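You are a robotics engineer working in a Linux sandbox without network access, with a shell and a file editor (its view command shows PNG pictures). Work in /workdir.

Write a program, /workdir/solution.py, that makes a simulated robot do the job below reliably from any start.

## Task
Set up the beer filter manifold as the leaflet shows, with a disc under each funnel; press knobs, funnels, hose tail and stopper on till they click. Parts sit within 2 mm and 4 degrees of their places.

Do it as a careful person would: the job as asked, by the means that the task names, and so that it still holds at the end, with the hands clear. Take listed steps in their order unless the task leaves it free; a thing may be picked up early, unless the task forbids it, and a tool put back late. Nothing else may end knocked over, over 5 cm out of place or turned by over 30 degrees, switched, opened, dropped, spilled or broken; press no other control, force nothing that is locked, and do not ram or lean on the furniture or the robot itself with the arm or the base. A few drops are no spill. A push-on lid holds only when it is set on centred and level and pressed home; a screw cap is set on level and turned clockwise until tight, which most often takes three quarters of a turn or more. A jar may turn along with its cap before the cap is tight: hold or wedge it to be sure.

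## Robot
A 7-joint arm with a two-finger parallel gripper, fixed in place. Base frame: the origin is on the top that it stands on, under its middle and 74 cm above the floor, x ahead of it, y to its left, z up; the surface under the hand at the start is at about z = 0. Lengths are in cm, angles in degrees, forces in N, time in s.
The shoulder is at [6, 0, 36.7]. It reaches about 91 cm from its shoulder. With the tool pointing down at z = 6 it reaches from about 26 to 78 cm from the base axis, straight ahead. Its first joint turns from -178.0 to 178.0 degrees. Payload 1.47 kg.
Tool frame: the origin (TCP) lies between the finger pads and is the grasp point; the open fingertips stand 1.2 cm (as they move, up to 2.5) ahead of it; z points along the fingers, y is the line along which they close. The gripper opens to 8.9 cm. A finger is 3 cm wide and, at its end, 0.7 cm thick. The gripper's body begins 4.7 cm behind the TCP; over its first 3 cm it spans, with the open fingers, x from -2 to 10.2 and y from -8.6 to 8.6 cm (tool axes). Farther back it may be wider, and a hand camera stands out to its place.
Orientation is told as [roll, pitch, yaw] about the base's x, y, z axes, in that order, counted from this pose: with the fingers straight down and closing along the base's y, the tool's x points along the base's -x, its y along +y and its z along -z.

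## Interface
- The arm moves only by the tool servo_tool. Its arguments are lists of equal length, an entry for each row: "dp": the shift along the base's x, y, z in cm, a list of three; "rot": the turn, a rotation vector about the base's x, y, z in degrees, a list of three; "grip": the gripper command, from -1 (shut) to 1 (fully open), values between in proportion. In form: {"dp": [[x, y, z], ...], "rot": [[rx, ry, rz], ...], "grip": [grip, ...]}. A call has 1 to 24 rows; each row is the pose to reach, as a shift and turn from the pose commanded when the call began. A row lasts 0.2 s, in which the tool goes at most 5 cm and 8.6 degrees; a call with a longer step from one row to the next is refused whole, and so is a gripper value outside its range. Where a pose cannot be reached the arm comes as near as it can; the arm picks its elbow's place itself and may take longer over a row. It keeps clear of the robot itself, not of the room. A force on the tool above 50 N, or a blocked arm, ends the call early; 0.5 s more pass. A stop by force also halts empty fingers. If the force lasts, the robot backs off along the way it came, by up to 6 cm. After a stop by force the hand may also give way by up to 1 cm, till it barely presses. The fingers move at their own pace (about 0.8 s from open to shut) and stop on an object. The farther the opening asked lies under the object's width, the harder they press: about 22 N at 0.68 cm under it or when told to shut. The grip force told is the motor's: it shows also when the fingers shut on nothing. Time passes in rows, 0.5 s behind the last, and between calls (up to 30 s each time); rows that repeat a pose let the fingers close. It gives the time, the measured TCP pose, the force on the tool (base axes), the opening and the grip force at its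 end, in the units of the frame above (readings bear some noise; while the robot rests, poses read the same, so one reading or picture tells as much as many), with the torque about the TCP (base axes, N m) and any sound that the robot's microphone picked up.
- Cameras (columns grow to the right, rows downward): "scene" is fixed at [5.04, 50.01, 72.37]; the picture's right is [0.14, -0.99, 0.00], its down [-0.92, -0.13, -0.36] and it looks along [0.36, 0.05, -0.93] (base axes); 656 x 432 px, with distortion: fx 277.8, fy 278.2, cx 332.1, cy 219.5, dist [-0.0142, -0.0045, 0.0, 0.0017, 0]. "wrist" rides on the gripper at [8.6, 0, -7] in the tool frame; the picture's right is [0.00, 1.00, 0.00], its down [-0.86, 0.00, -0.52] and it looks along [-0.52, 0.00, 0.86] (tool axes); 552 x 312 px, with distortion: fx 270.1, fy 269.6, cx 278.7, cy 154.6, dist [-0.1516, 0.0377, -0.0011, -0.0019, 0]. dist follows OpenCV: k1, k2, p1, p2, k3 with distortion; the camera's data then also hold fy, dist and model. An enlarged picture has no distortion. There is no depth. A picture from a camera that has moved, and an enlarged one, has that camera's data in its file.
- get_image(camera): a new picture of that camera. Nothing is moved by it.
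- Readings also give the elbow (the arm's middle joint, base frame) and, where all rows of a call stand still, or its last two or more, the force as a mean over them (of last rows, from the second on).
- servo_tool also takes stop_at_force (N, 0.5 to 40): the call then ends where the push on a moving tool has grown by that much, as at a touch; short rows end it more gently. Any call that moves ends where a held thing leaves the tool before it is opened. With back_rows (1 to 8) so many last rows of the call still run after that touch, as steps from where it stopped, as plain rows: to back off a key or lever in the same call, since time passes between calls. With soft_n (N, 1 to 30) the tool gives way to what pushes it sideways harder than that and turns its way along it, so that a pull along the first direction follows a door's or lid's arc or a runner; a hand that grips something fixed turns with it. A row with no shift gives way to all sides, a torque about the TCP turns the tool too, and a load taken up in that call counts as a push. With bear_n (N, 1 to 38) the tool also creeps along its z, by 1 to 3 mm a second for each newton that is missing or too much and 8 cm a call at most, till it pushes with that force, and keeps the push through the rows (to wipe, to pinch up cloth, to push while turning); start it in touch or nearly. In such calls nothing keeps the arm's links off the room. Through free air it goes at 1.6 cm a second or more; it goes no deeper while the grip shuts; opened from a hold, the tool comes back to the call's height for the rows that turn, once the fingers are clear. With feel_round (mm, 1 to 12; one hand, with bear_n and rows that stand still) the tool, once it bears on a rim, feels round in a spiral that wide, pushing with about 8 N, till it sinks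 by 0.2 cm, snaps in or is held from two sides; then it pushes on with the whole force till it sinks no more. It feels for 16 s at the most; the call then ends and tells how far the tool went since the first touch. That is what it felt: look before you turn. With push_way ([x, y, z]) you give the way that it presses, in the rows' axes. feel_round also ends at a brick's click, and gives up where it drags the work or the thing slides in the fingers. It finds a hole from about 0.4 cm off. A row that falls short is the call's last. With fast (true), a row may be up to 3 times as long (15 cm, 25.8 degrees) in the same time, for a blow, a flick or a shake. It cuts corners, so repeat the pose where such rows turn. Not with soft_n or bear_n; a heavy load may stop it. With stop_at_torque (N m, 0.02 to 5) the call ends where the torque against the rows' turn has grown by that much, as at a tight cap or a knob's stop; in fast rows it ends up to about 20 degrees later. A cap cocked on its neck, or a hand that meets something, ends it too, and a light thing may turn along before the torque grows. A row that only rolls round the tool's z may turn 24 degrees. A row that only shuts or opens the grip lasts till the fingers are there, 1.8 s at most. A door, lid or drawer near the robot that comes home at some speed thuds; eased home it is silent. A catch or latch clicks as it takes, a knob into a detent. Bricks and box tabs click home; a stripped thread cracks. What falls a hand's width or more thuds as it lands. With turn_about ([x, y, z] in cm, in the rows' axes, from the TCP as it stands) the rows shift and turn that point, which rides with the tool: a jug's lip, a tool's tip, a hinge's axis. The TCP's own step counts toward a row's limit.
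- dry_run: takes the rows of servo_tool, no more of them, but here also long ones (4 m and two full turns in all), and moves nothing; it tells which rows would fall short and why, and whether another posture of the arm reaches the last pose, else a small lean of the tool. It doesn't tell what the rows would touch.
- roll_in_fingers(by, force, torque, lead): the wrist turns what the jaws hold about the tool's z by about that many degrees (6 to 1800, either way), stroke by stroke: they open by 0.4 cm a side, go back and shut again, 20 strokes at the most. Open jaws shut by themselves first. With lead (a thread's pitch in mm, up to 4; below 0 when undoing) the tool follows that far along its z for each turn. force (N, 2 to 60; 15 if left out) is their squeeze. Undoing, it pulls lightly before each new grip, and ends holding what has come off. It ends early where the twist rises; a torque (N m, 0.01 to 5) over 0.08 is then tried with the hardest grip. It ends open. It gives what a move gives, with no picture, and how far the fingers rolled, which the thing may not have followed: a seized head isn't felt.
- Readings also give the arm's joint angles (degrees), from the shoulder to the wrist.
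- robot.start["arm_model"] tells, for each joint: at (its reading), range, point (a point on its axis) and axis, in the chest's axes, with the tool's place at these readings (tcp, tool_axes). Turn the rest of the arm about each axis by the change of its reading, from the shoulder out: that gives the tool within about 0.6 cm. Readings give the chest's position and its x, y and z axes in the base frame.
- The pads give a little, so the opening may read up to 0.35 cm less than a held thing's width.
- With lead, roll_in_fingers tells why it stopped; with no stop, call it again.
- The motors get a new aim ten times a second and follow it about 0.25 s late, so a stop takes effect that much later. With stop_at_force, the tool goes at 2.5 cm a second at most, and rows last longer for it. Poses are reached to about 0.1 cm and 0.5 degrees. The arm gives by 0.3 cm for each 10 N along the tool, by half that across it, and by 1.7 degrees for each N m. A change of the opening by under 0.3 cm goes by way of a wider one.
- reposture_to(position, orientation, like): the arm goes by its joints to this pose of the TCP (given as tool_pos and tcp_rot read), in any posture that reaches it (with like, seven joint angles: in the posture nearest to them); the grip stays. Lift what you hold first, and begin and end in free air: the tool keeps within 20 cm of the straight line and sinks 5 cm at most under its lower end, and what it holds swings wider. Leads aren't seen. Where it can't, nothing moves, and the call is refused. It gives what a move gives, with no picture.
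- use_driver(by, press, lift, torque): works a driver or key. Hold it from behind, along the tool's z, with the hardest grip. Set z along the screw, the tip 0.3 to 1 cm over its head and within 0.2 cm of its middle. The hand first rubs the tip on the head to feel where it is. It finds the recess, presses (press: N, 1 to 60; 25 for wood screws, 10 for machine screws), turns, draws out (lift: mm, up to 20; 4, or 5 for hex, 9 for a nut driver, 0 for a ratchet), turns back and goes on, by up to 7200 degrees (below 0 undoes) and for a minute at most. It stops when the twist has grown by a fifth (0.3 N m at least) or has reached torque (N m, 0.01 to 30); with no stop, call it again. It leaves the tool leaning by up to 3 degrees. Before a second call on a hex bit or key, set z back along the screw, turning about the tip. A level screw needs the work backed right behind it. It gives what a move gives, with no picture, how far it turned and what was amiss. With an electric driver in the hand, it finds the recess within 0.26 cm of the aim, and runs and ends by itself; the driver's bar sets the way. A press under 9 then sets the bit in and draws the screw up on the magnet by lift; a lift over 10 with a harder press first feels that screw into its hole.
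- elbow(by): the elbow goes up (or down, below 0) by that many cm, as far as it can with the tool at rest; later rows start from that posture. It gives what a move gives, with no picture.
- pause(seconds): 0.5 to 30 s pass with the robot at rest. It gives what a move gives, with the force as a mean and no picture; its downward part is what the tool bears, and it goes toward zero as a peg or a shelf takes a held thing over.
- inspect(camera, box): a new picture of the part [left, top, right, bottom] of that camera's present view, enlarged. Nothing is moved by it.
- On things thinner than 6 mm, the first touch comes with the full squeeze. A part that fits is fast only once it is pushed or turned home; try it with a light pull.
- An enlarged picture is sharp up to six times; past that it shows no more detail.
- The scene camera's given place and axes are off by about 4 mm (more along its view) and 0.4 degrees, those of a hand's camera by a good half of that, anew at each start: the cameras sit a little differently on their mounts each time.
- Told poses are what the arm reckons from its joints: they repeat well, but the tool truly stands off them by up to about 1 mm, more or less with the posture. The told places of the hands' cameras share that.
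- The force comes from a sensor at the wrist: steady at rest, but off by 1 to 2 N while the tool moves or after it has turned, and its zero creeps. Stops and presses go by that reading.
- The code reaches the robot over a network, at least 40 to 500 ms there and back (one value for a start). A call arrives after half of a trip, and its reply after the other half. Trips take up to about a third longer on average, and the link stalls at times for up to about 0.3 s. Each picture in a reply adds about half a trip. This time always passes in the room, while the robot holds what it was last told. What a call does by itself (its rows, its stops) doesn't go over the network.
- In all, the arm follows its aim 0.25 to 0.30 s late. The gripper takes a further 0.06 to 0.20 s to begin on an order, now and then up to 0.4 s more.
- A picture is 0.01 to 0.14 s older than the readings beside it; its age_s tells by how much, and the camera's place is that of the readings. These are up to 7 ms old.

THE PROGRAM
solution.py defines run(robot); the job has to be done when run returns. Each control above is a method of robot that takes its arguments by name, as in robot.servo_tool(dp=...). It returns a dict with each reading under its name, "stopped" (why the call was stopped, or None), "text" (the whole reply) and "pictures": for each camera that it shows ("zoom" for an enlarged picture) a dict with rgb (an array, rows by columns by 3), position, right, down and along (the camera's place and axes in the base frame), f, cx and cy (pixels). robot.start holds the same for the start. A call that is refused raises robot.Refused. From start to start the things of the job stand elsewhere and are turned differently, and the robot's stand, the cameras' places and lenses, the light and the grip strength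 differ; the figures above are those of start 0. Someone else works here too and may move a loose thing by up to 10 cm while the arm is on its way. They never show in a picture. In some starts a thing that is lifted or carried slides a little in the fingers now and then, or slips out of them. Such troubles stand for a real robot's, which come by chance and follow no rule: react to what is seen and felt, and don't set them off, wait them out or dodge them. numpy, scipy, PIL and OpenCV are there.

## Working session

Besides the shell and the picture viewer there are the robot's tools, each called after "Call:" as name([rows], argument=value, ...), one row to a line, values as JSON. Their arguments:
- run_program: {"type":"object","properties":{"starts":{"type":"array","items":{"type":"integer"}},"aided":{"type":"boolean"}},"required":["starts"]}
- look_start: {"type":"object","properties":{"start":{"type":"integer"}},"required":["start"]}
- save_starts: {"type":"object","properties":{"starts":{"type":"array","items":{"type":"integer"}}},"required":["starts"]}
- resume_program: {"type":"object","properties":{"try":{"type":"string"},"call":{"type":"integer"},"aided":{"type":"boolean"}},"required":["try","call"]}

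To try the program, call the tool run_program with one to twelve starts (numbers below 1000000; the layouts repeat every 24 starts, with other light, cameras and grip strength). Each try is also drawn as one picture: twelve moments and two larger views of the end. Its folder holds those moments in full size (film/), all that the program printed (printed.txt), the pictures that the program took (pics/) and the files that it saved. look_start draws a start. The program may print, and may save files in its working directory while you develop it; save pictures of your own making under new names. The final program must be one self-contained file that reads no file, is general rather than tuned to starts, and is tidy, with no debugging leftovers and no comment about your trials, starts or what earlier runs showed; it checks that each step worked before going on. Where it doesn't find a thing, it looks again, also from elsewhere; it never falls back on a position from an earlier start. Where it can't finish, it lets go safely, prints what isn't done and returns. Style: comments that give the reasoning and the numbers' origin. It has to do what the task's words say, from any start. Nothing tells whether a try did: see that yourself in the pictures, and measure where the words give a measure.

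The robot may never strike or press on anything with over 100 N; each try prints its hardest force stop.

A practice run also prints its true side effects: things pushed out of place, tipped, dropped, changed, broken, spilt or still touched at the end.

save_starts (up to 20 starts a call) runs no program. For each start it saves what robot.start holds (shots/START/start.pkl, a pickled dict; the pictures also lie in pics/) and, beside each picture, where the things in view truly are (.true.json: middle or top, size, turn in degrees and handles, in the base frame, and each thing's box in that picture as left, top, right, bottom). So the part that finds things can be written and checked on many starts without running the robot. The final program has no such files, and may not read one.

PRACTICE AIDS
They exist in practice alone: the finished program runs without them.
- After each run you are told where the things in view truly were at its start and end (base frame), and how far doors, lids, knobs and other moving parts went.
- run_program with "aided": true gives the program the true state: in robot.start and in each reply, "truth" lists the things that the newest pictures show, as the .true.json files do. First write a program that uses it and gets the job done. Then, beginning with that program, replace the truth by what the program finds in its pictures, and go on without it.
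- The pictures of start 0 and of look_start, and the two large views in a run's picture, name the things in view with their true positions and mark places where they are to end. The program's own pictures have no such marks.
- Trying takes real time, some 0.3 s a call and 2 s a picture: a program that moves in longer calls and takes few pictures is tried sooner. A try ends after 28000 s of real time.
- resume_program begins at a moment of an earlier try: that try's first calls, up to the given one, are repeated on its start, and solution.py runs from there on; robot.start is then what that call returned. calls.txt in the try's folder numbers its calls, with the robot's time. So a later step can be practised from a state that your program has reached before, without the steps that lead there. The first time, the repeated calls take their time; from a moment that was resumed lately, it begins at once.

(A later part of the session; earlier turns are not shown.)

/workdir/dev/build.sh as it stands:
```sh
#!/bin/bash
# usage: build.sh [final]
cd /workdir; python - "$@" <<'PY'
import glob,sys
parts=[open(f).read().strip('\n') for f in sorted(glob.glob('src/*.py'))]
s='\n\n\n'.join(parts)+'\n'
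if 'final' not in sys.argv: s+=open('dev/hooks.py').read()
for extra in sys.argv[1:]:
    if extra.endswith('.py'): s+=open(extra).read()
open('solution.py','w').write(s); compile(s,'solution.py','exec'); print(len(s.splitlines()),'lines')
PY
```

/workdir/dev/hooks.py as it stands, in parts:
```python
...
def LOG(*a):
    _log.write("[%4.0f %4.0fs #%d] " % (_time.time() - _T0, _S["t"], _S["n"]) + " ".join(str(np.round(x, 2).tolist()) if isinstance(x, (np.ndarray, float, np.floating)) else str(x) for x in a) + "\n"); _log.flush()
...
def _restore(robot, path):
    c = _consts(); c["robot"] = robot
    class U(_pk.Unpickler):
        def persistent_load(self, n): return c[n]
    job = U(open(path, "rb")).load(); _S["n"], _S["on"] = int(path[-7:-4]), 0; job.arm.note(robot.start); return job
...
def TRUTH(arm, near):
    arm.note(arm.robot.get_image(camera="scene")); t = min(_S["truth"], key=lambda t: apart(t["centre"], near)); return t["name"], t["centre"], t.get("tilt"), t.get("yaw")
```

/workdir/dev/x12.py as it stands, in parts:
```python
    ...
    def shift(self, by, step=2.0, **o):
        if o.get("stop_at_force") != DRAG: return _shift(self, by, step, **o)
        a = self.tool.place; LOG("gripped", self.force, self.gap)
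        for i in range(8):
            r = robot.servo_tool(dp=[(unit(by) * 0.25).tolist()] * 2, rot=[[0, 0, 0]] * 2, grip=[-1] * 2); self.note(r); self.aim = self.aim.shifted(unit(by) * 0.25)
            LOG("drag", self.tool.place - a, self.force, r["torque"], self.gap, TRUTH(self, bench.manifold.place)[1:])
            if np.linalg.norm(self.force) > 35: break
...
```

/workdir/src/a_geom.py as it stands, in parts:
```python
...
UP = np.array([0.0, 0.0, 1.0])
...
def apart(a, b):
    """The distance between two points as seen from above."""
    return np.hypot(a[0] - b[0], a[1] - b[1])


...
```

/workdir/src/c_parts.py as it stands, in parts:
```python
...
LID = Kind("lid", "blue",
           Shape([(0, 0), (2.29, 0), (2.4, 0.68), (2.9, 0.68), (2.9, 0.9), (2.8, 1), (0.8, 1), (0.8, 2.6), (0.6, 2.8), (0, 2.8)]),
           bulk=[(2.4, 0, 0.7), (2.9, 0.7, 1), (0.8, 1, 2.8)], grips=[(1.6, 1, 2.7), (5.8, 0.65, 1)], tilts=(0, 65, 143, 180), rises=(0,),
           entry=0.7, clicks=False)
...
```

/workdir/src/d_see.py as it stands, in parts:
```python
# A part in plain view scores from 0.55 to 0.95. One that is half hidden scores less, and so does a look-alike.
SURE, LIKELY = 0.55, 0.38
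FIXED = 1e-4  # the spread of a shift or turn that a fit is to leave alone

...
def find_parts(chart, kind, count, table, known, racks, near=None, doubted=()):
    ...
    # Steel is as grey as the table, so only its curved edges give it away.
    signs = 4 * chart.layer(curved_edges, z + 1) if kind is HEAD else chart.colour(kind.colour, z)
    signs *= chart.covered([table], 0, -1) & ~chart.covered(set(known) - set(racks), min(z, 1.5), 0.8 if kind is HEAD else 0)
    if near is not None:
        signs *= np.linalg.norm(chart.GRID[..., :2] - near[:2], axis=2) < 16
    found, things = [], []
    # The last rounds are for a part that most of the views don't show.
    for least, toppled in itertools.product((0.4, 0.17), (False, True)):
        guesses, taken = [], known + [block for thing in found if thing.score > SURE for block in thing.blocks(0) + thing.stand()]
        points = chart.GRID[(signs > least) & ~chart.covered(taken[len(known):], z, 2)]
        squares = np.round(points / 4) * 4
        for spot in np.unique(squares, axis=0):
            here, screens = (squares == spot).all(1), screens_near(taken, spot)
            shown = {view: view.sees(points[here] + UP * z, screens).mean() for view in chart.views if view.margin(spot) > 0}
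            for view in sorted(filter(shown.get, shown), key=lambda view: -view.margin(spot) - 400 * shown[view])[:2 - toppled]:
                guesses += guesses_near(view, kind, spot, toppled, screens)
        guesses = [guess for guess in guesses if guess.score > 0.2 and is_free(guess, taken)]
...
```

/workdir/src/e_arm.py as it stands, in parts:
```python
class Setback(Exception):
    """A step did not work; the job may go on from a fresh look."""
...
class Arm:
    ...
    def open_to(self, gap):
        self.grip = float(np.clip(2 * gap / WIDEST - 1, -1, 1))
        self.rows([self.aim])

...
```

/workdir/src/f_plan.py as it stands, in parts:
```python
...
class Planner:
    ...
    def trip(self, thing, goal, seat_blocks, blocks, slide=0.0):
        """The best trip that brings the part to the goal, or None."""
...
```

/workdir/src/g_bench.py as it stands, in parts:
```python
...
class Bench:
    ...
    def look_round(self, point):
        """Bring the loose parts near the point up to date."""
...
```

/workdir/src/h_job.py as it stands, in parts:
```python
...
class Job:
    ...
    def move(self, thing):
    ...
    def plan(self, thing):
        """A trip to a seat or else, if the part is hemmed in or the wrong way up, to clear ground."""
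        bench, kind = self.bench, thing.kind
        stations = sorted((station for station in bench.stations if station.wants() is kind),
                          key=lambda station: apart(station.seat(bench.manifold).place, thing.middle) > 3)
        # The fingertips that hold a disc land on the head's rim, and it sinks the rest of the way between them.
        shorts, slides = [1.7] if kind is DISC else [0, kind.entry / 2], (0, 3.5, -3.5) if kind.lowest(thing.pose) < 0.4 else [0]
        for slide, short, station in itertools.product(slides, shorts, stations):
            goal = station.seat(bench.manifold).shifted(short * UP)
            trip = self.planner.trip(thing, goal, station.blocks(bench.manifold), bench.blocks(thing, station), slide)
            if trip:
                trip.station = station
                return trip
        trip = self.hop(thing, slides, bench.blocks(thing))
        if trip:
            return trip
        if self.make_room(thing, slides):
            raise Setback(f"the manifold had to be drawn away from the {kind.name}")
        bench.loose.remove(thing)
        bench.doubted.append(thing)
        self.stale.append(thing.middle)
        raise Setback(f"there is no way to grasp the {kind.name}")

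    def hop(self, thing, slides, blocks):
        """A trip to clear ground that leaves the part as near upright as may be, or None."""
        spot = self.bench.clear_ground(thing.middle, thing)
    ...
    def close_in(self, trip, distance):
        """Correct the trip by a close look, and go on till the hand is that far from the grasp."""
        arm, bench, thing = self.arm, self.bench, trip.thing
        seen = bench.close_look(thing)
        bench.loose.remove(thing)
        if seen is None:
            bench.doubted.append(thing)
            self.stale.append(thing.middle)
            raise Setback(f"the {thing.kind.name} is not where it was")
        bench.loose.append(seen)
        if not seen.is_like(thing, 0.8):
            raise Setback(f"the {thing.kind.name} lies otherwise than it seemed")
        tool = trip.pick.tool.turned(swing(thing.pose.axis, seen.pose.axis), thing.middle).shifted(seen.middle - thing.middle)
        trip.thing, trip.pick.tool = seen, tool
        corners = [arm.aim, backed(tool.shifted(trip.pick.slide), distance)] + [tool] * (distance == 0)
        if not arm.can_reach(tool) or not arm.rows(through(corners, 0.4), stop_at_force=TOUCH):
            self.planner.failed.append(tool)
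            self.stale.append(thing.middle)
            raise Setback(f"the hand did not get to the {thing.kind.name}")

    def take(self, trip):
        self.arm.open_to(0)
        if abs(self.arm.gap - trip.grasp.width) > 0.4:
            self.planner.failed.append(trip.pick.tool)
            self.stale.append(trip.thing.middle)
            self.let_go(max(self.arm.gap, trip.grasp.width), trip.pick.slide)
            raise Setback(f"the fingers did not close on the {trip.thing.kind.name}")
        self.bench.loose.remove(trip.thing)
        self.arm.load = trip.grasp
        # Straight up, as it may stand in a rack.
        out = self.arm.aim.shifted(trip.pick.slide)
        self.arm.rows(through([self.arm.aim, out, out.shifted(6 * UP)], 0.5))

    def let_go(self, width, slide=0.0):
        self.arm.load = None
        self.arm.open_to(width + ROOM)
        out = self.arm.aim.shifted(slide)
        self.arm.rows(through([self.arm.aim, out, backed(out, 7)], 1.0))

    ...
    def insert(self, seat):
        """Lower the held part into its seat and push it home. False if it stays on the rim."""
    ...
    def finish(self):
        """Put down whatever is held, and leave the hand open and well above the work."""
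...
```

View /tmp/a.png

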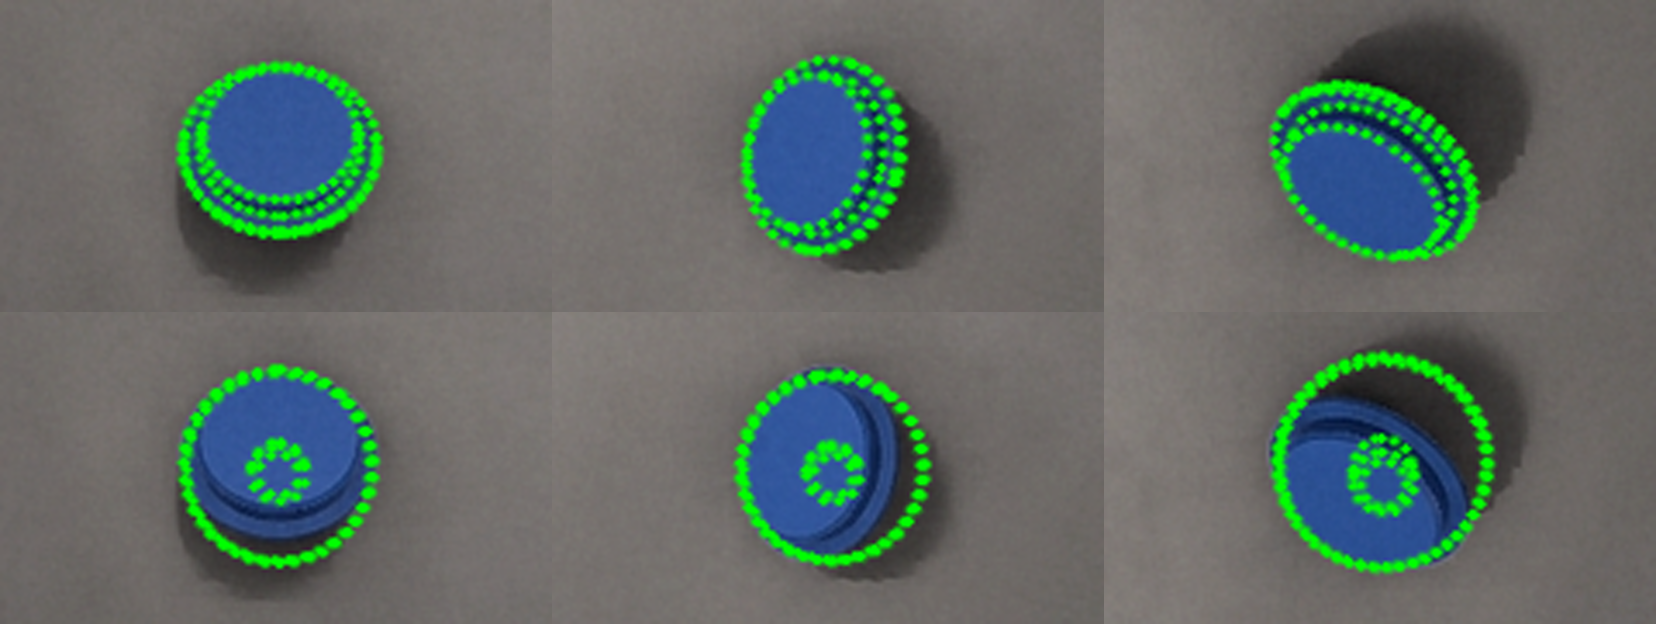

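```bash
cd /workdir && python - <<'EOF'
import sys; sys.path.insert(0,'dev'); from sub import sub
sub('d_see.py',
('''# A part in plain view scores from 0.55 to 0.95. One that is half hidden scores less, and so does a look-alike.
SURE, LIKELY = 0.55, 0.38
''','''# A part in plain view scores from 0.55 to 0.95. One that is half hidden scores less, and so does a look-alike,
# though a toppled part with its shadow may pass for an upright one up to 0.7.
CERTAIN, SURE, LIKELY = 0.72, 0.55, 0.38
'''),
('for thing in found if thing.score > SURE for block','for thing in found if thing.score > CERTAIN for block'))
sub('h_job.py',
('''        bench.loose.remove(thing)
        bench.doubted.append(thing)
        self.stale.append(thing.middle)
        raise Setback(f"there is no way to grasp the {kind.name}")
''','''        self.doubt(thing)
        raise Setback(f"there is no way to grasp the {kind.name}")

    def doubt(self, thing):
        """Have the part looked for afresh, with less trust in the way it was last seen."""
        self.bench.loose.remove(thing)
        self.bench.doubted.append(thing)
        self.stale.append(thing.middle)
'''),
('''        bench.loose.remove(thing)
        if seen is None:
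            bench.doubted.append(thing)
            self.stale.append(thing.middle)
            raise Setback(f"the {thing.kind.name} is not where it was")
        bench.loose.append(seen)
''','''        if seen is None:
            self.doubt(thing)
            raise Setback(f"the {thing.kind.name} is not where it was")
        bench.loose[bench.loose.index(thing)] = seen
'''),
('''            self.planner.failed.append(trip.pick.tool)
            self.stale.append(trip.thing.middle)
            self.let_go(''','''            self.planner.failed.append(trip.pick.tool)
            self.doubt(trip.thing)
            self.let_go('''))
sub('c_parts.py',('tilts=(0, 65, 143, 180)','tilts=(0, 65, 141, 180)'))
EOF
OMP_NUM_THREADS=1 python dev/t76.py | tail -1; cat dev/t69.py; export OMP_NUM_THREADS=1; (timeout 560 python dev/t69.py "range(0,12)" > /tmp/o1 2>&1 &) ; timeout 560 python dev/t69.py "range(12,24)" > /tmp/o2 2>&1; sleep 3; cut -c1-200 /tmp/o1 /tmp/o2
```

```text
[(array([ 2.32, 37.57,  1.33]), np.float64(141.19531260226847), np.float64(0.9538631015186426))] 2.510132312774658
exec(open('/workdir/dev/layouts.py').read()); sys.argv.append('x')
exec(open('/workdir/dev/t65.py').read().split("if __name__")[0])
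for L in eval(sys.argv[1]):
    t0=time.time(); b=job_for(L,fresh=True).bench; bad=[]
    for t in truth(L):
        k=[k for k in KINDS if k.name.split()[-1] in t['name'].split()[-1]]
        if k and not any(x.kind is k[0] and np.linalg.norm(x.middle-t['centre'])<(1.4 if t['tilt'] else 0.7) for x in b.loose): bad.append((t['name'],t['centre']))
    odd=['%s%s t%d %.2f'%(t.kind.name[-4:],t.middle.round(1).tolist(),t.tilt,t.score) for t in b.loose if t.score<0.62 or t.tilt>4 or t.kind is STOPPER or (t.kind is not DISC and abs(t.kind.lowest(t.pose))>0.1)]
    print(L,'%.0fs'%(time.time()-t0),len(b.loose),'MISSED %s'%bad if bad else '',odd,flush=True)
0 21s 17  ['pper[41.9, 23.2, 2.6] t0 0.88']
1 25s 17  ['pper[52.3, -15.2, 1.6] t0 0.86']
2 23s 17  ['head[22.7, -19.8, 3.6] t0 0.64', 'pper[49.9, -14.8, 1.6] t0 0.91']
3 61s 17 MISSED [('filter head', [27.2, -69.5, 2.7])] ['head[27.3, -69.2, 3.6] t0 0.72', 'head[23.1, -41.5, 2.0] t75 0.61', 'pper[49.0, -15.8, 2.6] t0 0.78']
4 55s 17  ['head[27.4, -13.2, 1.8] t70 0.69', 'pper[45.3, -2.9, 1.6] t0 0.89']
5 21s 17  ['pper[39.0, -40.2, 1.6] t0 0.89']
6 25s 17  ['tail[31.8, -28.3, 1.1] t88 0.66', 'pper[42.2, -2.8, 1.6] t0 0.87']
7 19s 17  ['tail[53.0, -11.7, 1.0] t89 0.65', 'pper[45.3, 4.7, 1.6] t0 0.88']
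8 17s 17  ['pper[51.4, -26.5, 1.6] t0 0.90']
9 21s 17  ['pper[48.1, -5.1, 1.6] t0 0.87']
10 20s 17 MISSED [('filter head', [44.9, -41.7, 2.7])] ['head[44.6, -41.7, 3.6] t0 0.79', 'head[12.5, -26.1, 3.6] t0 0.72', 'pper[22.1, -46.9, 1.6] t0 0.91']
11 19s 17  ['pper[41.9, 6.3, 1.6] t0 0.91']
12 24s 17  ['pper[46.3, -17.6, 1.6] t0 0.88']
13 24s 17  ['tail[40.5, -11.1, 1.0] t89 0.66', 'pper[45.6, -0.6, 1.6] t0 0.88']
14 68s 17  ['head[20.5, -14.0, 2.0] t74 0.65', 'pper[46.5, -10.8, 1.6] t0 0.72']
15 16s 17  ['head[23.0, -13.0, 3.6] t0 0.78', 'pper[47.6, 1.4, 2.6] t0 0.84']
16 18s 17  ['pper[40.6, -29.8, 0.8] t0 0.89']
17 18s 17  ['pper[52.8, -20.6, 1.6] t0 0.88']
18 20s 17  ['pper[15.5, -2.5, 1.6] t0 0.77']
19 22s 17  ['pper[41.7, 6.4, 2.6] t0 0.89']
20 22s 17  ['head[24.0, -19.6, 3.6] t0 0.72', 'head[24.4, -11.7, 3.6] t0 0.67', 'pper[46.4, 20.3, 1.6] t0 0.88']
21 17s 17  ['pper[47.4, -26.4, 1.6] t0 0.87']
22 22s 17  ['tail[36.2, 7.4, 3.4] t0 0.83', 'head[20.5, -22.2, 3.6] t0 0.79', 'pper[31.9, -31.2, 1.6] t0 0.87']
23 58s 17  ['head[25.9, -13.4, 1.7] t67 0.61', 'pper[49.9, -21.7, 1.6] t0 0.89']
```

```bash
cd /workdir && cat > dev/x15.py <<'EOF'
def experiment(robot):
    job = _restore(robot, "/workdir/runs/042_start46/state540.pkl"); arm, bench = job.arm, job.bench
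    job.unsure = []; arm.aim = arm.tool; arm.open_to(5)
    bench.loose = [t for t in bench.loose if not (t.kind is LID and apart(t.middle, (22, 47)) < 3)]
    spot = np.array([2.3, 37.6, 0]); job.stale.append(spot)
    for i in range(5):
        try:
            if job.stale: bench.look_round(job.stale.pop())
            t = min((t for t in bench.loose if t.kind is LID), key=lambda t: apart(t.middle, spot))
            LOG("thing", t.middle, t.tilt, t.score)
            if t.tilt < 5: break
            if 50 < t.tilt < 120:
                bench.loose.remove(t); job.stale.append(t.middle); continue
            job.move(t); spot = bench.loose[-1].middle; LOG("left", TRUTH(arm, spot))
        except Setback as s: LOG("setback", s); arm.shift(5 * UP, 1.0); job.stale.append(arm.tool.place)
    job.finish()
EOF
dev/build.sh dev/x15.py; sed -n 572,576p runs/050_start46/calls.txt
```

```text
2137 lines
572 1128.9 s inspect
573 1131.9 s reposture_to
574 1133.4 s pause
575 1133.8 s inspect
576 1138.6 s servo_tool
```

Call:
resume_program(try="050_start46", call=574, aided=true)

```text
start 46: the program ran to its end; ended at 1237 s after 47 calls; force stops 0; side effects: none; picture: runs/051_start46/film.png
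truly, at the start (base frame, cm): filter manifold middle [22.4, 21.3, 4.1], turned -103.0 degrees; filter head middle [7.4, -26.2, 2.7], turned 7.0 degrees; sintered disc middle [30.7, -6.7, 2.1], turned -93.0 degrees; funnel lid middle [22.3, 46.9, 1.4], turned 158.0 degrees; filter head middle [10.1, -35.3, 2.7], turned 137.0 degrees; sintered disc middle [30.2, -14.7, 2.1], turned -93.0 degrees; funnel lid middle [35.7, 46.8, 1.4], turned 98.0 degrees; filter head middle [20.5, -22.1, 3.7], turned -92.0 degrees; sintered disc middle [29.8, -22.7, 2.1], turned -93.0 degrees; funnel lid middle [34.0, 72.5, 1.4], turned 35.0 degrees; filter funnel middle [29.3, 57.1, 3.4], turned 6.0 degrees; valve knob middle [41.8, 31.2, 1.0], turned 92.0 degrees; filter funnel middle [11.8, 51.2, 3.4], turned 54.0 degrees; valve knob middle [41.2, 17.4, 1.0], turned 10.0 degrees; filter funnel middle [11.7, 65.5, 3.4], turned -103.0 degrees; valve knob middle [51.8, 52.6, 1.0], turned -31.0 degrees
truly, at the end (base frame, cm): filter manifold middle [22.3, 21.3, 4.1], turned -103.0 degrees; filter head middle [22.5, 21.3, 8.3], turned 134.0 degrees; sintered disc middle [24.8, 30.6, 10.9], turned -22.0 degrees; funnel lid middle [2.1, 38.3, 1.4], turned -144.0 degrees; filter head middle [20.3, 12.1, 8.3], turned -154.0 degrees; sintered disc middle [22.4, 21.3, 10.9], turned 25.0 degrees; funnel lid middle [35.7, 46.8, 1.4], turned 98.0 degrees; filter head middle [24.8, 30.5, 8.3], turned 68.0 degrees; sintered disc middle [20.3, 12.8, 11.1], turned -87.0 degrees; funnel lid middle [34.0, 72.5, 1.4], turned 35.0 degrees; filter funnel middle [29.3, 57.1, 3.4], turned 6.0 degrees; valve knob middle [17.5, 22.5, 5.8], turned -90.0 degrees; filter funnel middle [11.8, 51.2,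 3.4], turned 54.0 degrees; valve knob middle [19.7, 31.7, 5.8], turned 112.0 degrees; filter funnel middle [11.7, 65.5, 3.4], turned -103.0 degrees; valve knob middle [15.2, 13.2, 5.8], turned 82.0 degrees
```

```bash
cd /workdir && d=$(ls -d runs/0* | tail -1); echo $d; cut -c1-230 $d/log.txt | head -60
```

```text
runs/051_start46
[  71 1153s #551] look_round [2.3, 37.6, 0.0] gone [] new [('lid', [2.3, 37.6, 1.5], 140, np.float64(0.95))]
[  71 1153s #551] thing [2.28, 37.57, 1.48] 140.37 0.95
[  79 1153s #551] PLAN lid [1.42, 37.79, 2.56] t140 -> [1.9, 39.05, 2.34] a-90 w5.8 tip [-1.55, 0.22] gaps 2.2 4.83
[  87 1174s #556]   look 0.96 d [0.02, 0.06, -0.01] tilt 140.57 low 0.0 along% -0.19
[  90 1180s #559]   look 0.94 d [-0.01, -0.0, -0.01] tilt 140.78 low 0.0 along% -0.06
[  96 1193s #566]   took err [-0.09, -0.05, -0.02] gap 5.63 F [0.0, 0.3, -0.4]
[  97 1193s #567]   load 0.92 d [-0.0, 0.01, -0.03] turn [-0.0, -0.67, 0.14]
[ 105 1204s #569]   carry True len 1.41 of 1.41 s 10.5 calls 2 dj 19.6
[ 113 1214s #574] left ('funnel lid', [2.1, 38.3, 1.4], 0, -144.0)
[ 113 1214s #574] thing [2.05, 37.83, 2.93] 65.13 1.0
[ 124 1230s #584] look_round [2.05, 37.83, 2.93] gone [] new [('lid', [2.0, 38.3, 1.4], 0, np.float64(0.95))]
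[ 124 1230s #584] thing [2.03, 38.3, 1.4] 0.0 0.95
[ 127 1237s #586] END
```

```bash
cd /workdir && dev/build.sh final && cp solution.py dev/final_v2.py && dev/build.sh
```

```text
1993 lines
2121 lines
```

Call:
run_program(starts=[36,37,38,39,43,44])

```text
start 36: the program ran to its end; ended at 1324 s after 786 calls; force stops 0; side effects: none; picture: runs/052_start36/film.png
truly, at the start (base frame, cm): filter manifold middle [30.0, 11.9, 4.1], turned -91.0 degrees; filter head middle [42.3, 8.3, 2.7], turned -85.0 degrees; sintered disc middle [33.4, -12.7, 2.1], turned -89.0 degrees; filter head middle [5.8, -30.0, 2.7], turned 8.0 degrees; sintered disc middle [33.6, -20.7, 2.1], turned -89.0 degrees; funnel lid middle [42.2, 26.9, 1.4], turned -56.0 degrees; filter head middle [52.9, -23.2, 2.7], turned 48.0 degrees; sintered disc middle [33.8, -28.7, 2.1], turned -89.0 degrees; funnel lid middle [27.1, 48.8, 1.4], turned -110.0 degrees; filter funnel middle [55.2, 43.7, 3.4], turned 174.0 degrees; valve knob middle [48.7, 48.0, 1.0], turned 159.0 degrees; filter funnel middle [8.0, 51.6, 3.4], turned 121.0 degrees; valve knob middle [41.2, 59.2, 1.0], turned 178.0 degrees; filter funnel middle [17.8, 53.5, 3.4], turned 70.0 degrees; valve knob middle [33.5, 38.8, 1.0], turned -15.0 degrees; hose tail middle [30.6, -34.8, 2.5], turned 155.0 degrees
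truly, at the end (base frame, cm): filter manifold middle [29.8, 11.8, 4.1], turned -91.0 degrees; funnel lid middle [30.0, 11.9, 17.6], turned -45.0 degrees; funnel lid middle [30.2, 21.4, 17.6], turned -103.0 degrees; funnel lid middle [29.8, 2.4, 17.6], turned -166.0 degrees; filter funnel middle [30.2, 21.4, 13.5], turned -128.0 degrees; valve knob middle [24.8, 11.9, 5.8], turned -3.0 degrees; filter funnel middle [29.8, 2.4, 13.5], turned 31.0 degrees; valve knob middle [24.6, 2.4, 5.8], turned -155.0 degrees; filter funnel middle [30.0, 11.9, 13.5], turned 14.0 degrees; valve knob middle [25.0, 21.4, 5.8], turned 43.0 degrees; hose tail middle [29.6, -3.7, 7.5], turned -179.0 degrees; fitting holder middle [42.3, -10.7, 1.3], turned -96.0 degrees; filter head holder middle [23.0, -21.0, 1.8], turned -90.0 degrees; disc rest middle [33.6, -20.7, 0.9], turned -89.0 degrees; manifold leaflet middle [61.9, 13.0, 13.3], turned -90.0 degrees
Looking again, as the valve knob is not home.
Looking again, as the filter head is not where it was.
Looking again, as the filter head is not where it was.

start 37: the program ran to its end; ended at 1309 s after 705 calls; force stops 0; side effects: none; picture: runs/052_start37/film.png
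truly, at the start (base frame, cm): filter manifold middle [31.5, 17.0, 4.1], turned -90.0 degrees; filter head middle [47.1, -22.3, 2.7], turned -28.0 degrees; sintered disc middle [33.7, -8.0, 2.1], turned -90.0 degrees; funnel lid middle [12.2, 63.9, 1.4], turned 64.0 degrees; filter head middle [50.6, -33.6, 2.7], turned -30.0 degrees; sintered disc middle [33.7, -16.0, 2.1], turned -90.0 degrees; funnel lid middle [42.9, 45.1, 1.4], turned 98.0 degrees; filter head middle [30.1, -35.6, 2.7], turned 86.0 degrees; sintered disc middle [33.7, -24.0, 2.1], turned -90.0 degrees; funnel lid middle [52.3, 47.6, 1.4], turned 156.0 degrees; filter funnel middle [10.1, 40.0, 3.4], turned -101.0 degrees; valve knob middle [55.2, 55.5, 1.0], turned -114.0 degrees; filter funnel middle [14.8, 50.9, 3.4], turned 167.0 degrees; valve knob middle [8.8, 30.9, 1.0], turned 152.0 degrees; filter funnel middle [32.1, 56.2, 3.4], turned -84.0 degrees; valve knob middle [43.1, 34.2, 1.0], turned -37.0 degrees
truly, at the end (base frame, cm): filter manifold middle [31.4, 17.0, 4.1], turned -90.0 degrees; funnel lid middle [31.6, 7.4, 17.6], turned 1.0 degrees; funnel lid middle [31.6, 26.6, 17.6], turned 92.0 degrees; funnel lid middle [31.7, 17.0, 17.6], turned 170.0 degrees; filter funnel middle [31.6, 26.5, 13.5], turned -139.0 degrees; valve knob middle [26.4, 7.5, 5.8], turned 4.0 degrees; filter funnel middle [31.6, 17.0, 13.5], turned 58.0 degrees; valve knob middle [26.4, 17.0, 5.8], turned 109.0 degrees; filter funnel middle [31.6, 7.5, 13.5], turned -133.0 degrees; valve knob middle [26.4, 26.5, 5.8], turned 4.0 degrees; hose tail middle [31.5, 1.5, 7.5], turned 17.0 degrees; end stopper middle [31.6, 32.5, 6.6], turned -59.0 degrees; manifold leaflet middle [59.8, 20.0, 13.3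], turned -90.0 degrees; fitting holder middle [46.5, -10.7, 1.3], turned -88.0 degrees; filter head holder middle [23.0, -16.0, 1.8], turned -90.0 degrees; disc rest middle [33.7, -16.0, 0.9], turned -90.0 degrees

start 38: the program ran to its end; ended at 1089 s after 717 calls; force stops 0; side effects: none; picture: runs/052_start38/film.png
truly, at the start (base frame, cm): filter manifold middle [32.0, 16.8, 4.1], turned -91.0 degrees; filter head middle [20.7, -31.4, 2.7], turned -147.0 degrees; sintered disc middle [35.9, -10.5, 2.1], turned -93.0 degrees; funnel lid middle [26.0, 55.3, 1.4], turned 106.0 degrees; filter head middle [56.3, -25.8, 2.7], turned 158.0 degrees; sintered disc middle [35.4, -18.5, 2.1], turned -93.0 degrees; funnel lid middle [45.0, 17.4, 1.4], turned -25.0 degrees; filter head middle [20.5, -14.0, 1.9], turned 136.0 degrees; sintered disc middle [35.0, -26.5, 2.1], turned -93.0 degrees; funnel lid middle [31.5, 66.2, 1.4], turned -96.0 degrees; filter funnel middle [46.6, 61.6, 3.4], turned -70.0 degrees; valve knob middle [10.5, 24.7, 1.0], turned 107.0 degrees; filter funnel middle [20.3, 69.0, 3.4], turned -29.0 degrees; valve knob middle [4.3, 36.5, 1.0], turned 68.0 degrees; filter funnel middle [24.5, 43.8, 3.4], turned -161.0 degrees; valve knob middle [53.2, 44.6, 1.0], turned -166.0 degrees
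truly, at the end (base frame, cm): filter manifold middle [32.0, 16.8, 4.1], turned -91.0 degrees; funnel lid middle [32.3, 16.8, 17.6], turned 72.0 degrees; funnel lid middle [32.4, 26.3, 17.6], turned 39.0 degrees; funnel lid middle [32.0, 7.3, 17.6], turned -157.0 degrees; filter funnel middle [32.2, 16.8, 13.5], turned -20.0 degrees; valve knob middle [27.2, 26.4, 5.8], turned -172.0 degrees; filter funnel middle [31.9, 7.3, 13.5], turned -91.0 degrees; valve knob middle [27.0, 16.9, 5.8], turned 83.0 degrees; filter funnel middle [32.3, 26.3, 13.5], turned 174.0 degrees; valve knob middle [26.8, 7.4, 5.8], turned 107.0 degrees; hose tail middle [31.8, 1.3, 7.5], turned 124.0 degrees; end stopper middle [32.5, 32.3, 6.6], turned -141.0 degrees; manifold leaflet middle [61.1, 18.5, 13.3], turned -90.0 degrees; filter head holder middle [15.5, -13.6, 1.8], turned -89.0 degrees; fitting holder middle [50.7, -11.3, 1.3], turned -108.0 degrees

start 39: the program ran to its end; ended at 1379 s after 770 calls; force stops 0; side effects: none; picture: runs/052_start39/film.png
truly, at the start (base frame, cm): filter manifold middle [30.2, 11.4, 4.1], turned -92.0 degrees; filter head middle [23.0, -13.0, 3.7], turned -90.0 degrees; sintered disc middle [32.1, -14.2, 2.1], turned -91.0 degrees; funnel lid middle [10.0, 31.0, 1.4], turned -146.0 degrees; filter head middle [9.5, -26.9, 2.7], turned -41.0 degrees; sintered disc middle [32.0, -22.2, 2.1], turned -91.0 degrees; funnel lid middle [28.4, 52.2, 1.4], turned 21.0 degrees; filter head middle [23.4, -40.6, 2.7], turned -133.0 degrees; sintered disc middle [31.9, -30.2, 2.1], turned -91.0 degrees; funnel lid middle [40.3, 49.7, 1.4], turned -2.0 degrees; filter funnel middle [27.5, 41.3, 3.4], turned 64.0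 degrees; valve knob middle [48.2, 43.4, 1.0], turned -170.0 degrees; filter funnel middle [0.7, 54.0, 3.4], turned -144.0 degrees; valve knob middle [41.3, 16.2, 1.0], turned -142.0 degrees; filter funnel middle [43.6, 60.5, 3.4], turned -147.0 degrees; valve knob middle [39.7, 37.1, 1.0], turned 177.0 degrees
truly, at the end (base frame, cm): filter manifold middle [30.1, 11.4, 4.1], turned -92.0 degrees; funnel lid middle [30.7, 20.8, 17.6], turned 70.0 degrees; funnel lid middle [29.9, 1.9, 17.6], turned -27.0 degrees; funnel lid middle [30.3, 11.4, 17.6], turned -30.0 degrees; filter funnel middle [30.7, 20.9, 13.5], turned 41.0 degrees; valve knob middle [24.7, 2.1, 5.8], turned 174.0 degrees; filter funnel middle [29.9, 1.9, 13.5], turned 122.0 degrees; valve knob middle [25.5, 21.1, 5.8], turned -104.0 degrees; filter funnel middle [30.3, 11.4, 13.5], turned 175.0 degrees; valve knob middle [25.1, 11.6, 5.8], turned 155.0 degrees; hose tail middle [29.7, -4.1, 7.5], turned -56.0 degrees; end stopper middle [30.9, 26.9, 6.6], turned 86.0 degrees; manifold leaflet middle [60.9, 1.1, 13.3], turned -91.0 degrees; filter head holder middle [23.0, -21.0, 1.8], turned -90.0 degrees; fitting holder middle [44.0, -17.0, 1.3], turned -90.0 degrees; disc rest middle [32.0, -22.2, 0.9], turned -91.0 degrees
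Looking again, as the valve knob is not home.
Looking again, as it slipped out of the fingers.

start 43: the program ran to its end; ended at 1492 s after 759 calls; force stops 0; side effects: none; picture: runs/052_start43/film.png
truly, at the start (base frame, cm): filter manifold middle [26.2, 14.5, 4.1], turned -87.0 degrees; filter head middle [18.9, -40.3, 2.7], turned 78.0 degrees; sintered disc middle [33.7, -10.5, 2.1], turned -94.0 degrees; funnel lid middle [61.8, 41.1, 1.4], turned 23.0 degrees; filter head middle [58.9, -14.5, 2.7], turned -78.0 degrees; sintered disc middle [33.2, -18.5, 2.1], turned -94.0 degrees; funnel lid middle [43.4, 32.9, 1.4], turned 34.0 degrees; filter head middle [43.6, -21.2, 2.7], turned -53.0 degrees; sintered disc middle [32.6, -26.5, 2.1], turned -94.0 degrees; funnel lid middle [34.0, 47.6, 1.4], turned 178.0 degrees; filter funnel middle [21.3, 48.1, 3.4], turned 166.0 degrees; valve knob middle [39.0, 15.3, 1.0], turned 158.0 degrees; filter funnel middle [43.3, 43.0, 3.4], turned 128.0 degrees; valve knob middle [6.9, 35.2, 1.0], turned 78.0 degrees; filter funnel middle [11.8, 51.5, 3.4], turned -147.0 degrees; valve knob middle [25.7, 41.4, 1.0], turned -84.0 degrees
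truly, at the end (base frame, cm): filter manifold middle [26.2, 14.5, 4.1], turned -87.0 degrees; funnel lid middle [26.9, 5.0, 17.6], turned 31.0 degrees; funnel lid middle [25.8, 24.1, 17.6], turned 40.0 degrees; funnel lid middle [26.4, 14.5, 17.6], turned 151.0 degrees; filter funnel middle [26.3, 14.5, 13.5], turned -135.0 degrees; valve knob middle [20.6, 23.7, 5.8], turned -76.0 degrees; filter funnel middle [25.8, 24.1, 13.5], turned 133.0 degrees; valve knob middle [21.7, 4.8, 5.8], turned 64.0 degrees; filter funnel middle [26.9, 5.0, 13.5], turned 164.0 degrees; valve knob middle [21.2, 14.2, 5.8], turned -35.0 degrees; hose tail middle [27.2, -0.9, 7.5], turned 14.0 degrees; end stopper middle [25.4, 30.0, 6.6], turned 69.0 degrees; fitting holder middle [43.7, -5.7, 1.3], turned -62.0 degrees; disc rest middle [33.2, -18.5, 0.9], turned -94.0 degrees; filter head holder middle [23.0, -21.0, 1.8], turned -90.0 degrees
Looking again, as the valve knob is not home.
Looking again, as the valve knob is not home.
Looking again, as the stopper lies otherwise than it seemed.

start 44: the program ran to its end; ended at 1113 s after 762 calls; force stops 0; side effects: none; picture: runs/052_start44/film.png
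truly, at the start (base frame, cm): filter manifold middle [29.9, 13.9, 4.1], turned -86.0 degrees; filter head middle [24.2, -11.7, 3.7], turned -93.0 degrees; sintered disc middle [34.4, -15.6, 2.1], turned -90.0 degrees; funnel lid middle [26.6, 65.5, 1.4], turned -31.0 degrees; filter head middle [23.8, -19.7, 3.7], turned -93.0 degrees; sintered disc middle [34.3, -23.6, 2.1], turned -90.0 degrees; funnel lid middle [42.2, 45.6, 1.4], turned -109.0 degrees; filter head middle [13.9, -29.8, 2.7], turned -178.0 degrees; sintered disc middle [34.3, -31.6, 2.1], turned -90.0 degrees; funnel lid middle [28.7, 41.8, 1.4], turned 88.0 degrees; filter funnel middle [17.8, 34.4, 3.4], turned -1.0 degrees; valve knob middle [52.9, 35.7, 1.0], turned -19.0 degrees; filter funnel middle [43.3, 28.8, 3.4], turned -35.0 degrees; valve knob middle [50.2, 44.6, 1.0], turned 103.0 degrees; filter funnel middle [6.6, 55.4, 3.4], turned -17.0 degrees; valve knob middle [36.3, 38.7, 1.0], turned -118.0 degrees
truly, at the end (base frame, cm): filter manifold middle [29.8, 13.9, 4.1], turned -87.0 degrees; funnel lid middle [30.6, 4.6, 17.6], turned -91.0 degrees; funnel lid middle [30.0, 14.0, 17.6], turned -127.0 degrees; funnel lid middle [29.5, 23.5, 17.6], turned 49.0 degrees; filter funnel middle [30.0, 14.0, 13.5], turned -58.0 degrees; valve knob middle [24.8, 13.6, 5.8], turned 16.0 degrees; filter funnel middle [29.4, 23.5, 13.5], turned -42.0 degrees; valve knob middle [25.4, 4.1, 5.8], turned 113.0 degrees; filter funnel middle [30.6, 4.5, 13.5], turned -91.0 degrees; valve knob middle [24.2, 23.1, 5.8], turned -16.0 degrees; hose tail middle [30.9, -1.5, 7.5], turned -34.0 degrees; end stopper middle [29.1, 29.4, 6.6], turned 162.0 degrees; manifold leaflet middle [61.0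, 10.4, 13.3], turned -92.0 degrees; filter head holder middle [23.8, -19.7, 1.8], turned -93.0 degrees; fitting holder middle [44.0, -17.0, 1.3], turned -90.0 degrees
Looking again, as the valve knob is not where it was.
Looking again, as it slipped out of the fingers.
```

```bash
cd /workdir && python dev/brief.py runs/052_start* | cut -c1-210
```

```text
===== runs/052_start36
   #74 found 17; weak:  
#103 PLAN valve knob [48.41, 48.13, 0.0] t0 -> middle valve a-6 w2.4 tip [-0.06, 0.4] gaps 3.03 0.79
   #133 FEEL [-0.02, 0.18, 1.41] 
   #135 insert True [-0.06, 0.12, 0.51] F [0.72, -0.18, -2.11] [] 
   #138 check valve knob True 0.88 dz 0.05 off 0.24 tilt 0.22 views 1 
   #138 PRINT Looking again, as the valve knob is not home. 
   #151 PRESSED ['snap'] 
#244 PLAN filter head [42.31, 8.43, 0.0] t0 -> left socket a0 w4.8 tip [0.0, 3.48] gaps 4.8 2.48
   #255 look none 
   #256 PRINT Looking again, as the filter head is not where it was. 
   #266 look_round [42.31, 8.31, 2.65] gone [] new [('filter head', [47.8, 16.0, 2.7], 179, np.float64(0.75))] 
#266 PLAN filter head [47.8, 15.97, 5.33] t179 -> [41.71, 15.65, 2.4] a135 w1.6 tip [1.06, 1.46] gaps 3.58 1.4
#288 PLAN filter head [41.73, 15.7, 2.41] t90 -> left socket a-55 w4.8 tip [-1.02, 3.91] gaps 3.13 2.63
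   #299 look none 
   #299 PRINT Looking again, as the filter head is not where it was. 
   #308 look_round [41.72, 13.05, 2.41] gone [] new [('filter head', [42.0, 13.4, 1.7], 68, np.float64(0.62))] 
#308 PLAN filter head [42.33, 15.8, 0.72] t67 -> left socket a40 w4.8 tip [0.74, 3.74] gaps 2.12 2.02
#729 PLAN lid [26.83, 48.89, 0.0] t0 -> right socket a0 w1.6 tip [0.0, 1.15] gaps 8.31 4.12
   #786 END (1173s)
===== runs/052_start37
   #72 found 17; weak: tail[42.8, -11.2, 1.0]:0.66t89 
#171 PLAN hose tail [42.76, -11.24, 1.03] t89 -> red port a-55 w2.1 tip [0.0, 2.1] gaps 1.4 0.16
#648 PLAN lid [12.26, 63.9, 0.0] t0 -> right socket a0 w1.6 tip [0.0, 1.15] gaps 42.35 4.69
   #705 END (989s)
===== runs/052_start38
   #74 found 17; weak: head[18.0, -13.7, 1.3]:0.70t74 
#170 PLAN hose tail [22.45, -1.96, 0.0] t0 -> red port a-13 w2.1 tip [0.47, 1.48] gaps 0.9 0.92
   #201 check hose tail True 0.54 dz 0.13 off 0.03 tilt 0.26 views 1 
#234 PLAN filter head [17.97, -13.7, 1.26] t74 -> left socket a55 w4.8 tip [1.02, 3.91] gaps 1.79 2.62
#602 PLAN lid [44.96, 17.53, 0.0] t0 -> left socket a0 w1.6 tip [0.0, 1.15] gaps 3.82 4.3
   #630 check lid True 0.54 dz -0.03 off 0.04 tilt 0.26 views 1 
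#663 PLAN lid [31.35, 66.16, 0.0] t0 -> right socket a0 w1.6 tip [0.0, 1.15] gaps 33.78 5.0
   #717 END (1000s)
===== runs/052_start39
   #74 found 17; weak:  
#131 PLAN valve knob [48.06, 43.34, 0.0] t0 -> right valve a-6 w2.4 tip [1.05, 0.39] gaps 4.71 0.73
   #163 PRINT Looking again, as the valve knob is not home. 
   #176 PRESSED ['snap'] 
#213 PLAN stopper [47.62, 1.33, 0.0] t0 -> black port a0 w2.1 tip [0.0, 1.55] gaps 1.17 0.37
   #234 STOPPED stopped in row 8: the held thing left the tool; the commanded pose is now the measured one [45.02, 6.51, 11.96] [-0.6, 1.1, -0.2] 0.0 
   #234 PRINT Looking again, as it slipped out of the fingers. 
   #242 check stopper False 0.24 dz 0.56 off 0.95 tilt 1.54 views 2 
   #251 look_round [30.9, 26.86, 5.0] gone [] new [] 
   #261 look_round [45.02, 6.51, 11.96] gone [] new [('stopper', [47.3, 1.8, 1.6], 0, np.float64(0.82))] 
#716 PLAN lid [28.29, 52.21, 0.0] t0 -> right socket a0 w1.6 tip [0.0, 1.15] gaps 12.57 4.11
   #770 END (1068s)
===== runs/052_start43
   #74 found 17; weak:  
#104 PLAN valve knob [25.54, 41.51, 0.0] t0 -> middle valve a-6 w2.4 tip [-0.06, 0.4] gaps 2.72 0.79
   #135 PRINT Looking again, as the valve knob is not home. 
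   #148 PRESSED ['snap'] 
#157 PLAN valve knob [6.69, 35.26, 0.0] t0 -> right valve a-13 w2.4 tip [-0.09, 0.56] gaps 4.45 0.82
   #192 PRINT Looking again, as the valve knob is not home. 
   #205 PRESSED ['snap'] 
#242 PLAN stopper [41.72, 6.43, 1.0] t0 -> black port a0 w2.1 tip [0.0, 1.55] gaps 4.22 0.41
   #251 look 0.85 d [0.02, -0.16, -1.0] tilt 0.0 low 0.0 along% -0.92 
   #251 PRINT Looking again, as the stopper lies otherwise than it seemed. 
#702 PLAN lid [61.78, 41.3, 0.0] t0 -> right socket a0 w1.6 tip [0.0, 1.15] gaps 1.22 4.14
   #759 END (1120s)
===== runs/052_start44
   #72 found 17; weak:  
#103 PLAN valve knob [52.81, 35.83, 0.0] t0 -> middle valve a0 w2.4 tip [0.0, 0.25] gaps 1.84 0.78
   #115 look none 
   #116 PRINT Looking again, as the valve knob is not where it was. 
   #128 look_round [52.95, 35.82, 1.0] gone [] new [('valve knob', [46.2, 40.2, 1.0], 0, np.float64(0.8))] 
#128 PLAN valve knob [46.18, 40.21, 0.0] t0 -> middle valve a0 w2.4 tip [0.0, 0.25] gaps 1.14 0.82
   #159 FEEL [-0.02, 0.06, 0.9] 
#253 PLAN filter head [24.25, -11.77, 1.0] t0 -> left socket a0 w4.8 tip [0.0, 3.48] gaps 0.66 2.49
   #272 carry False len 60.14 of 35.69 s 0.0 calls 0 dj 77.87 
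   #286 load 0.71 d [-0.26, 0.02, 0.35] turn [0.09, -0.63, 0.0] 
#418 PLAN disc [34.37, -23.6, 1.8] t0 -> middle socket a0 w4.0 tip [0.0, -0.9] gaps 0.3 4.42
   #448 insert True [-0.08, 0.01, -1.48] F [-0.1, 0.09, -0.9] [] 
#642 PLAN lid [42.06, 45.58, 0.0] t0 -> middle socket a0 w1.6 tip [0.0, 1.15] gaps 10.2 4.86
   #661 PRINT Looking again, as it slipped out of the fingers. 
   #662 STOPPED stopped in row 1: the held thing left the tool; the commanded pose is now the measured one [42.15, 45.62, 9.53] [-0.2, -0.3, 0.2] 0.0 
   #672 look_round [42.25, 45.69, 9.65] gone [] new [('lid', [42.2, 45.8, 1.4], 0, np.float64(0.95))] 
#703 PLAN lid [26.57, 65.58, 0.0] t0 -> right socket a0 w1.6 tip [0.0, 1.15] gaps 32.27 4.58
   #762 END (947s)
```

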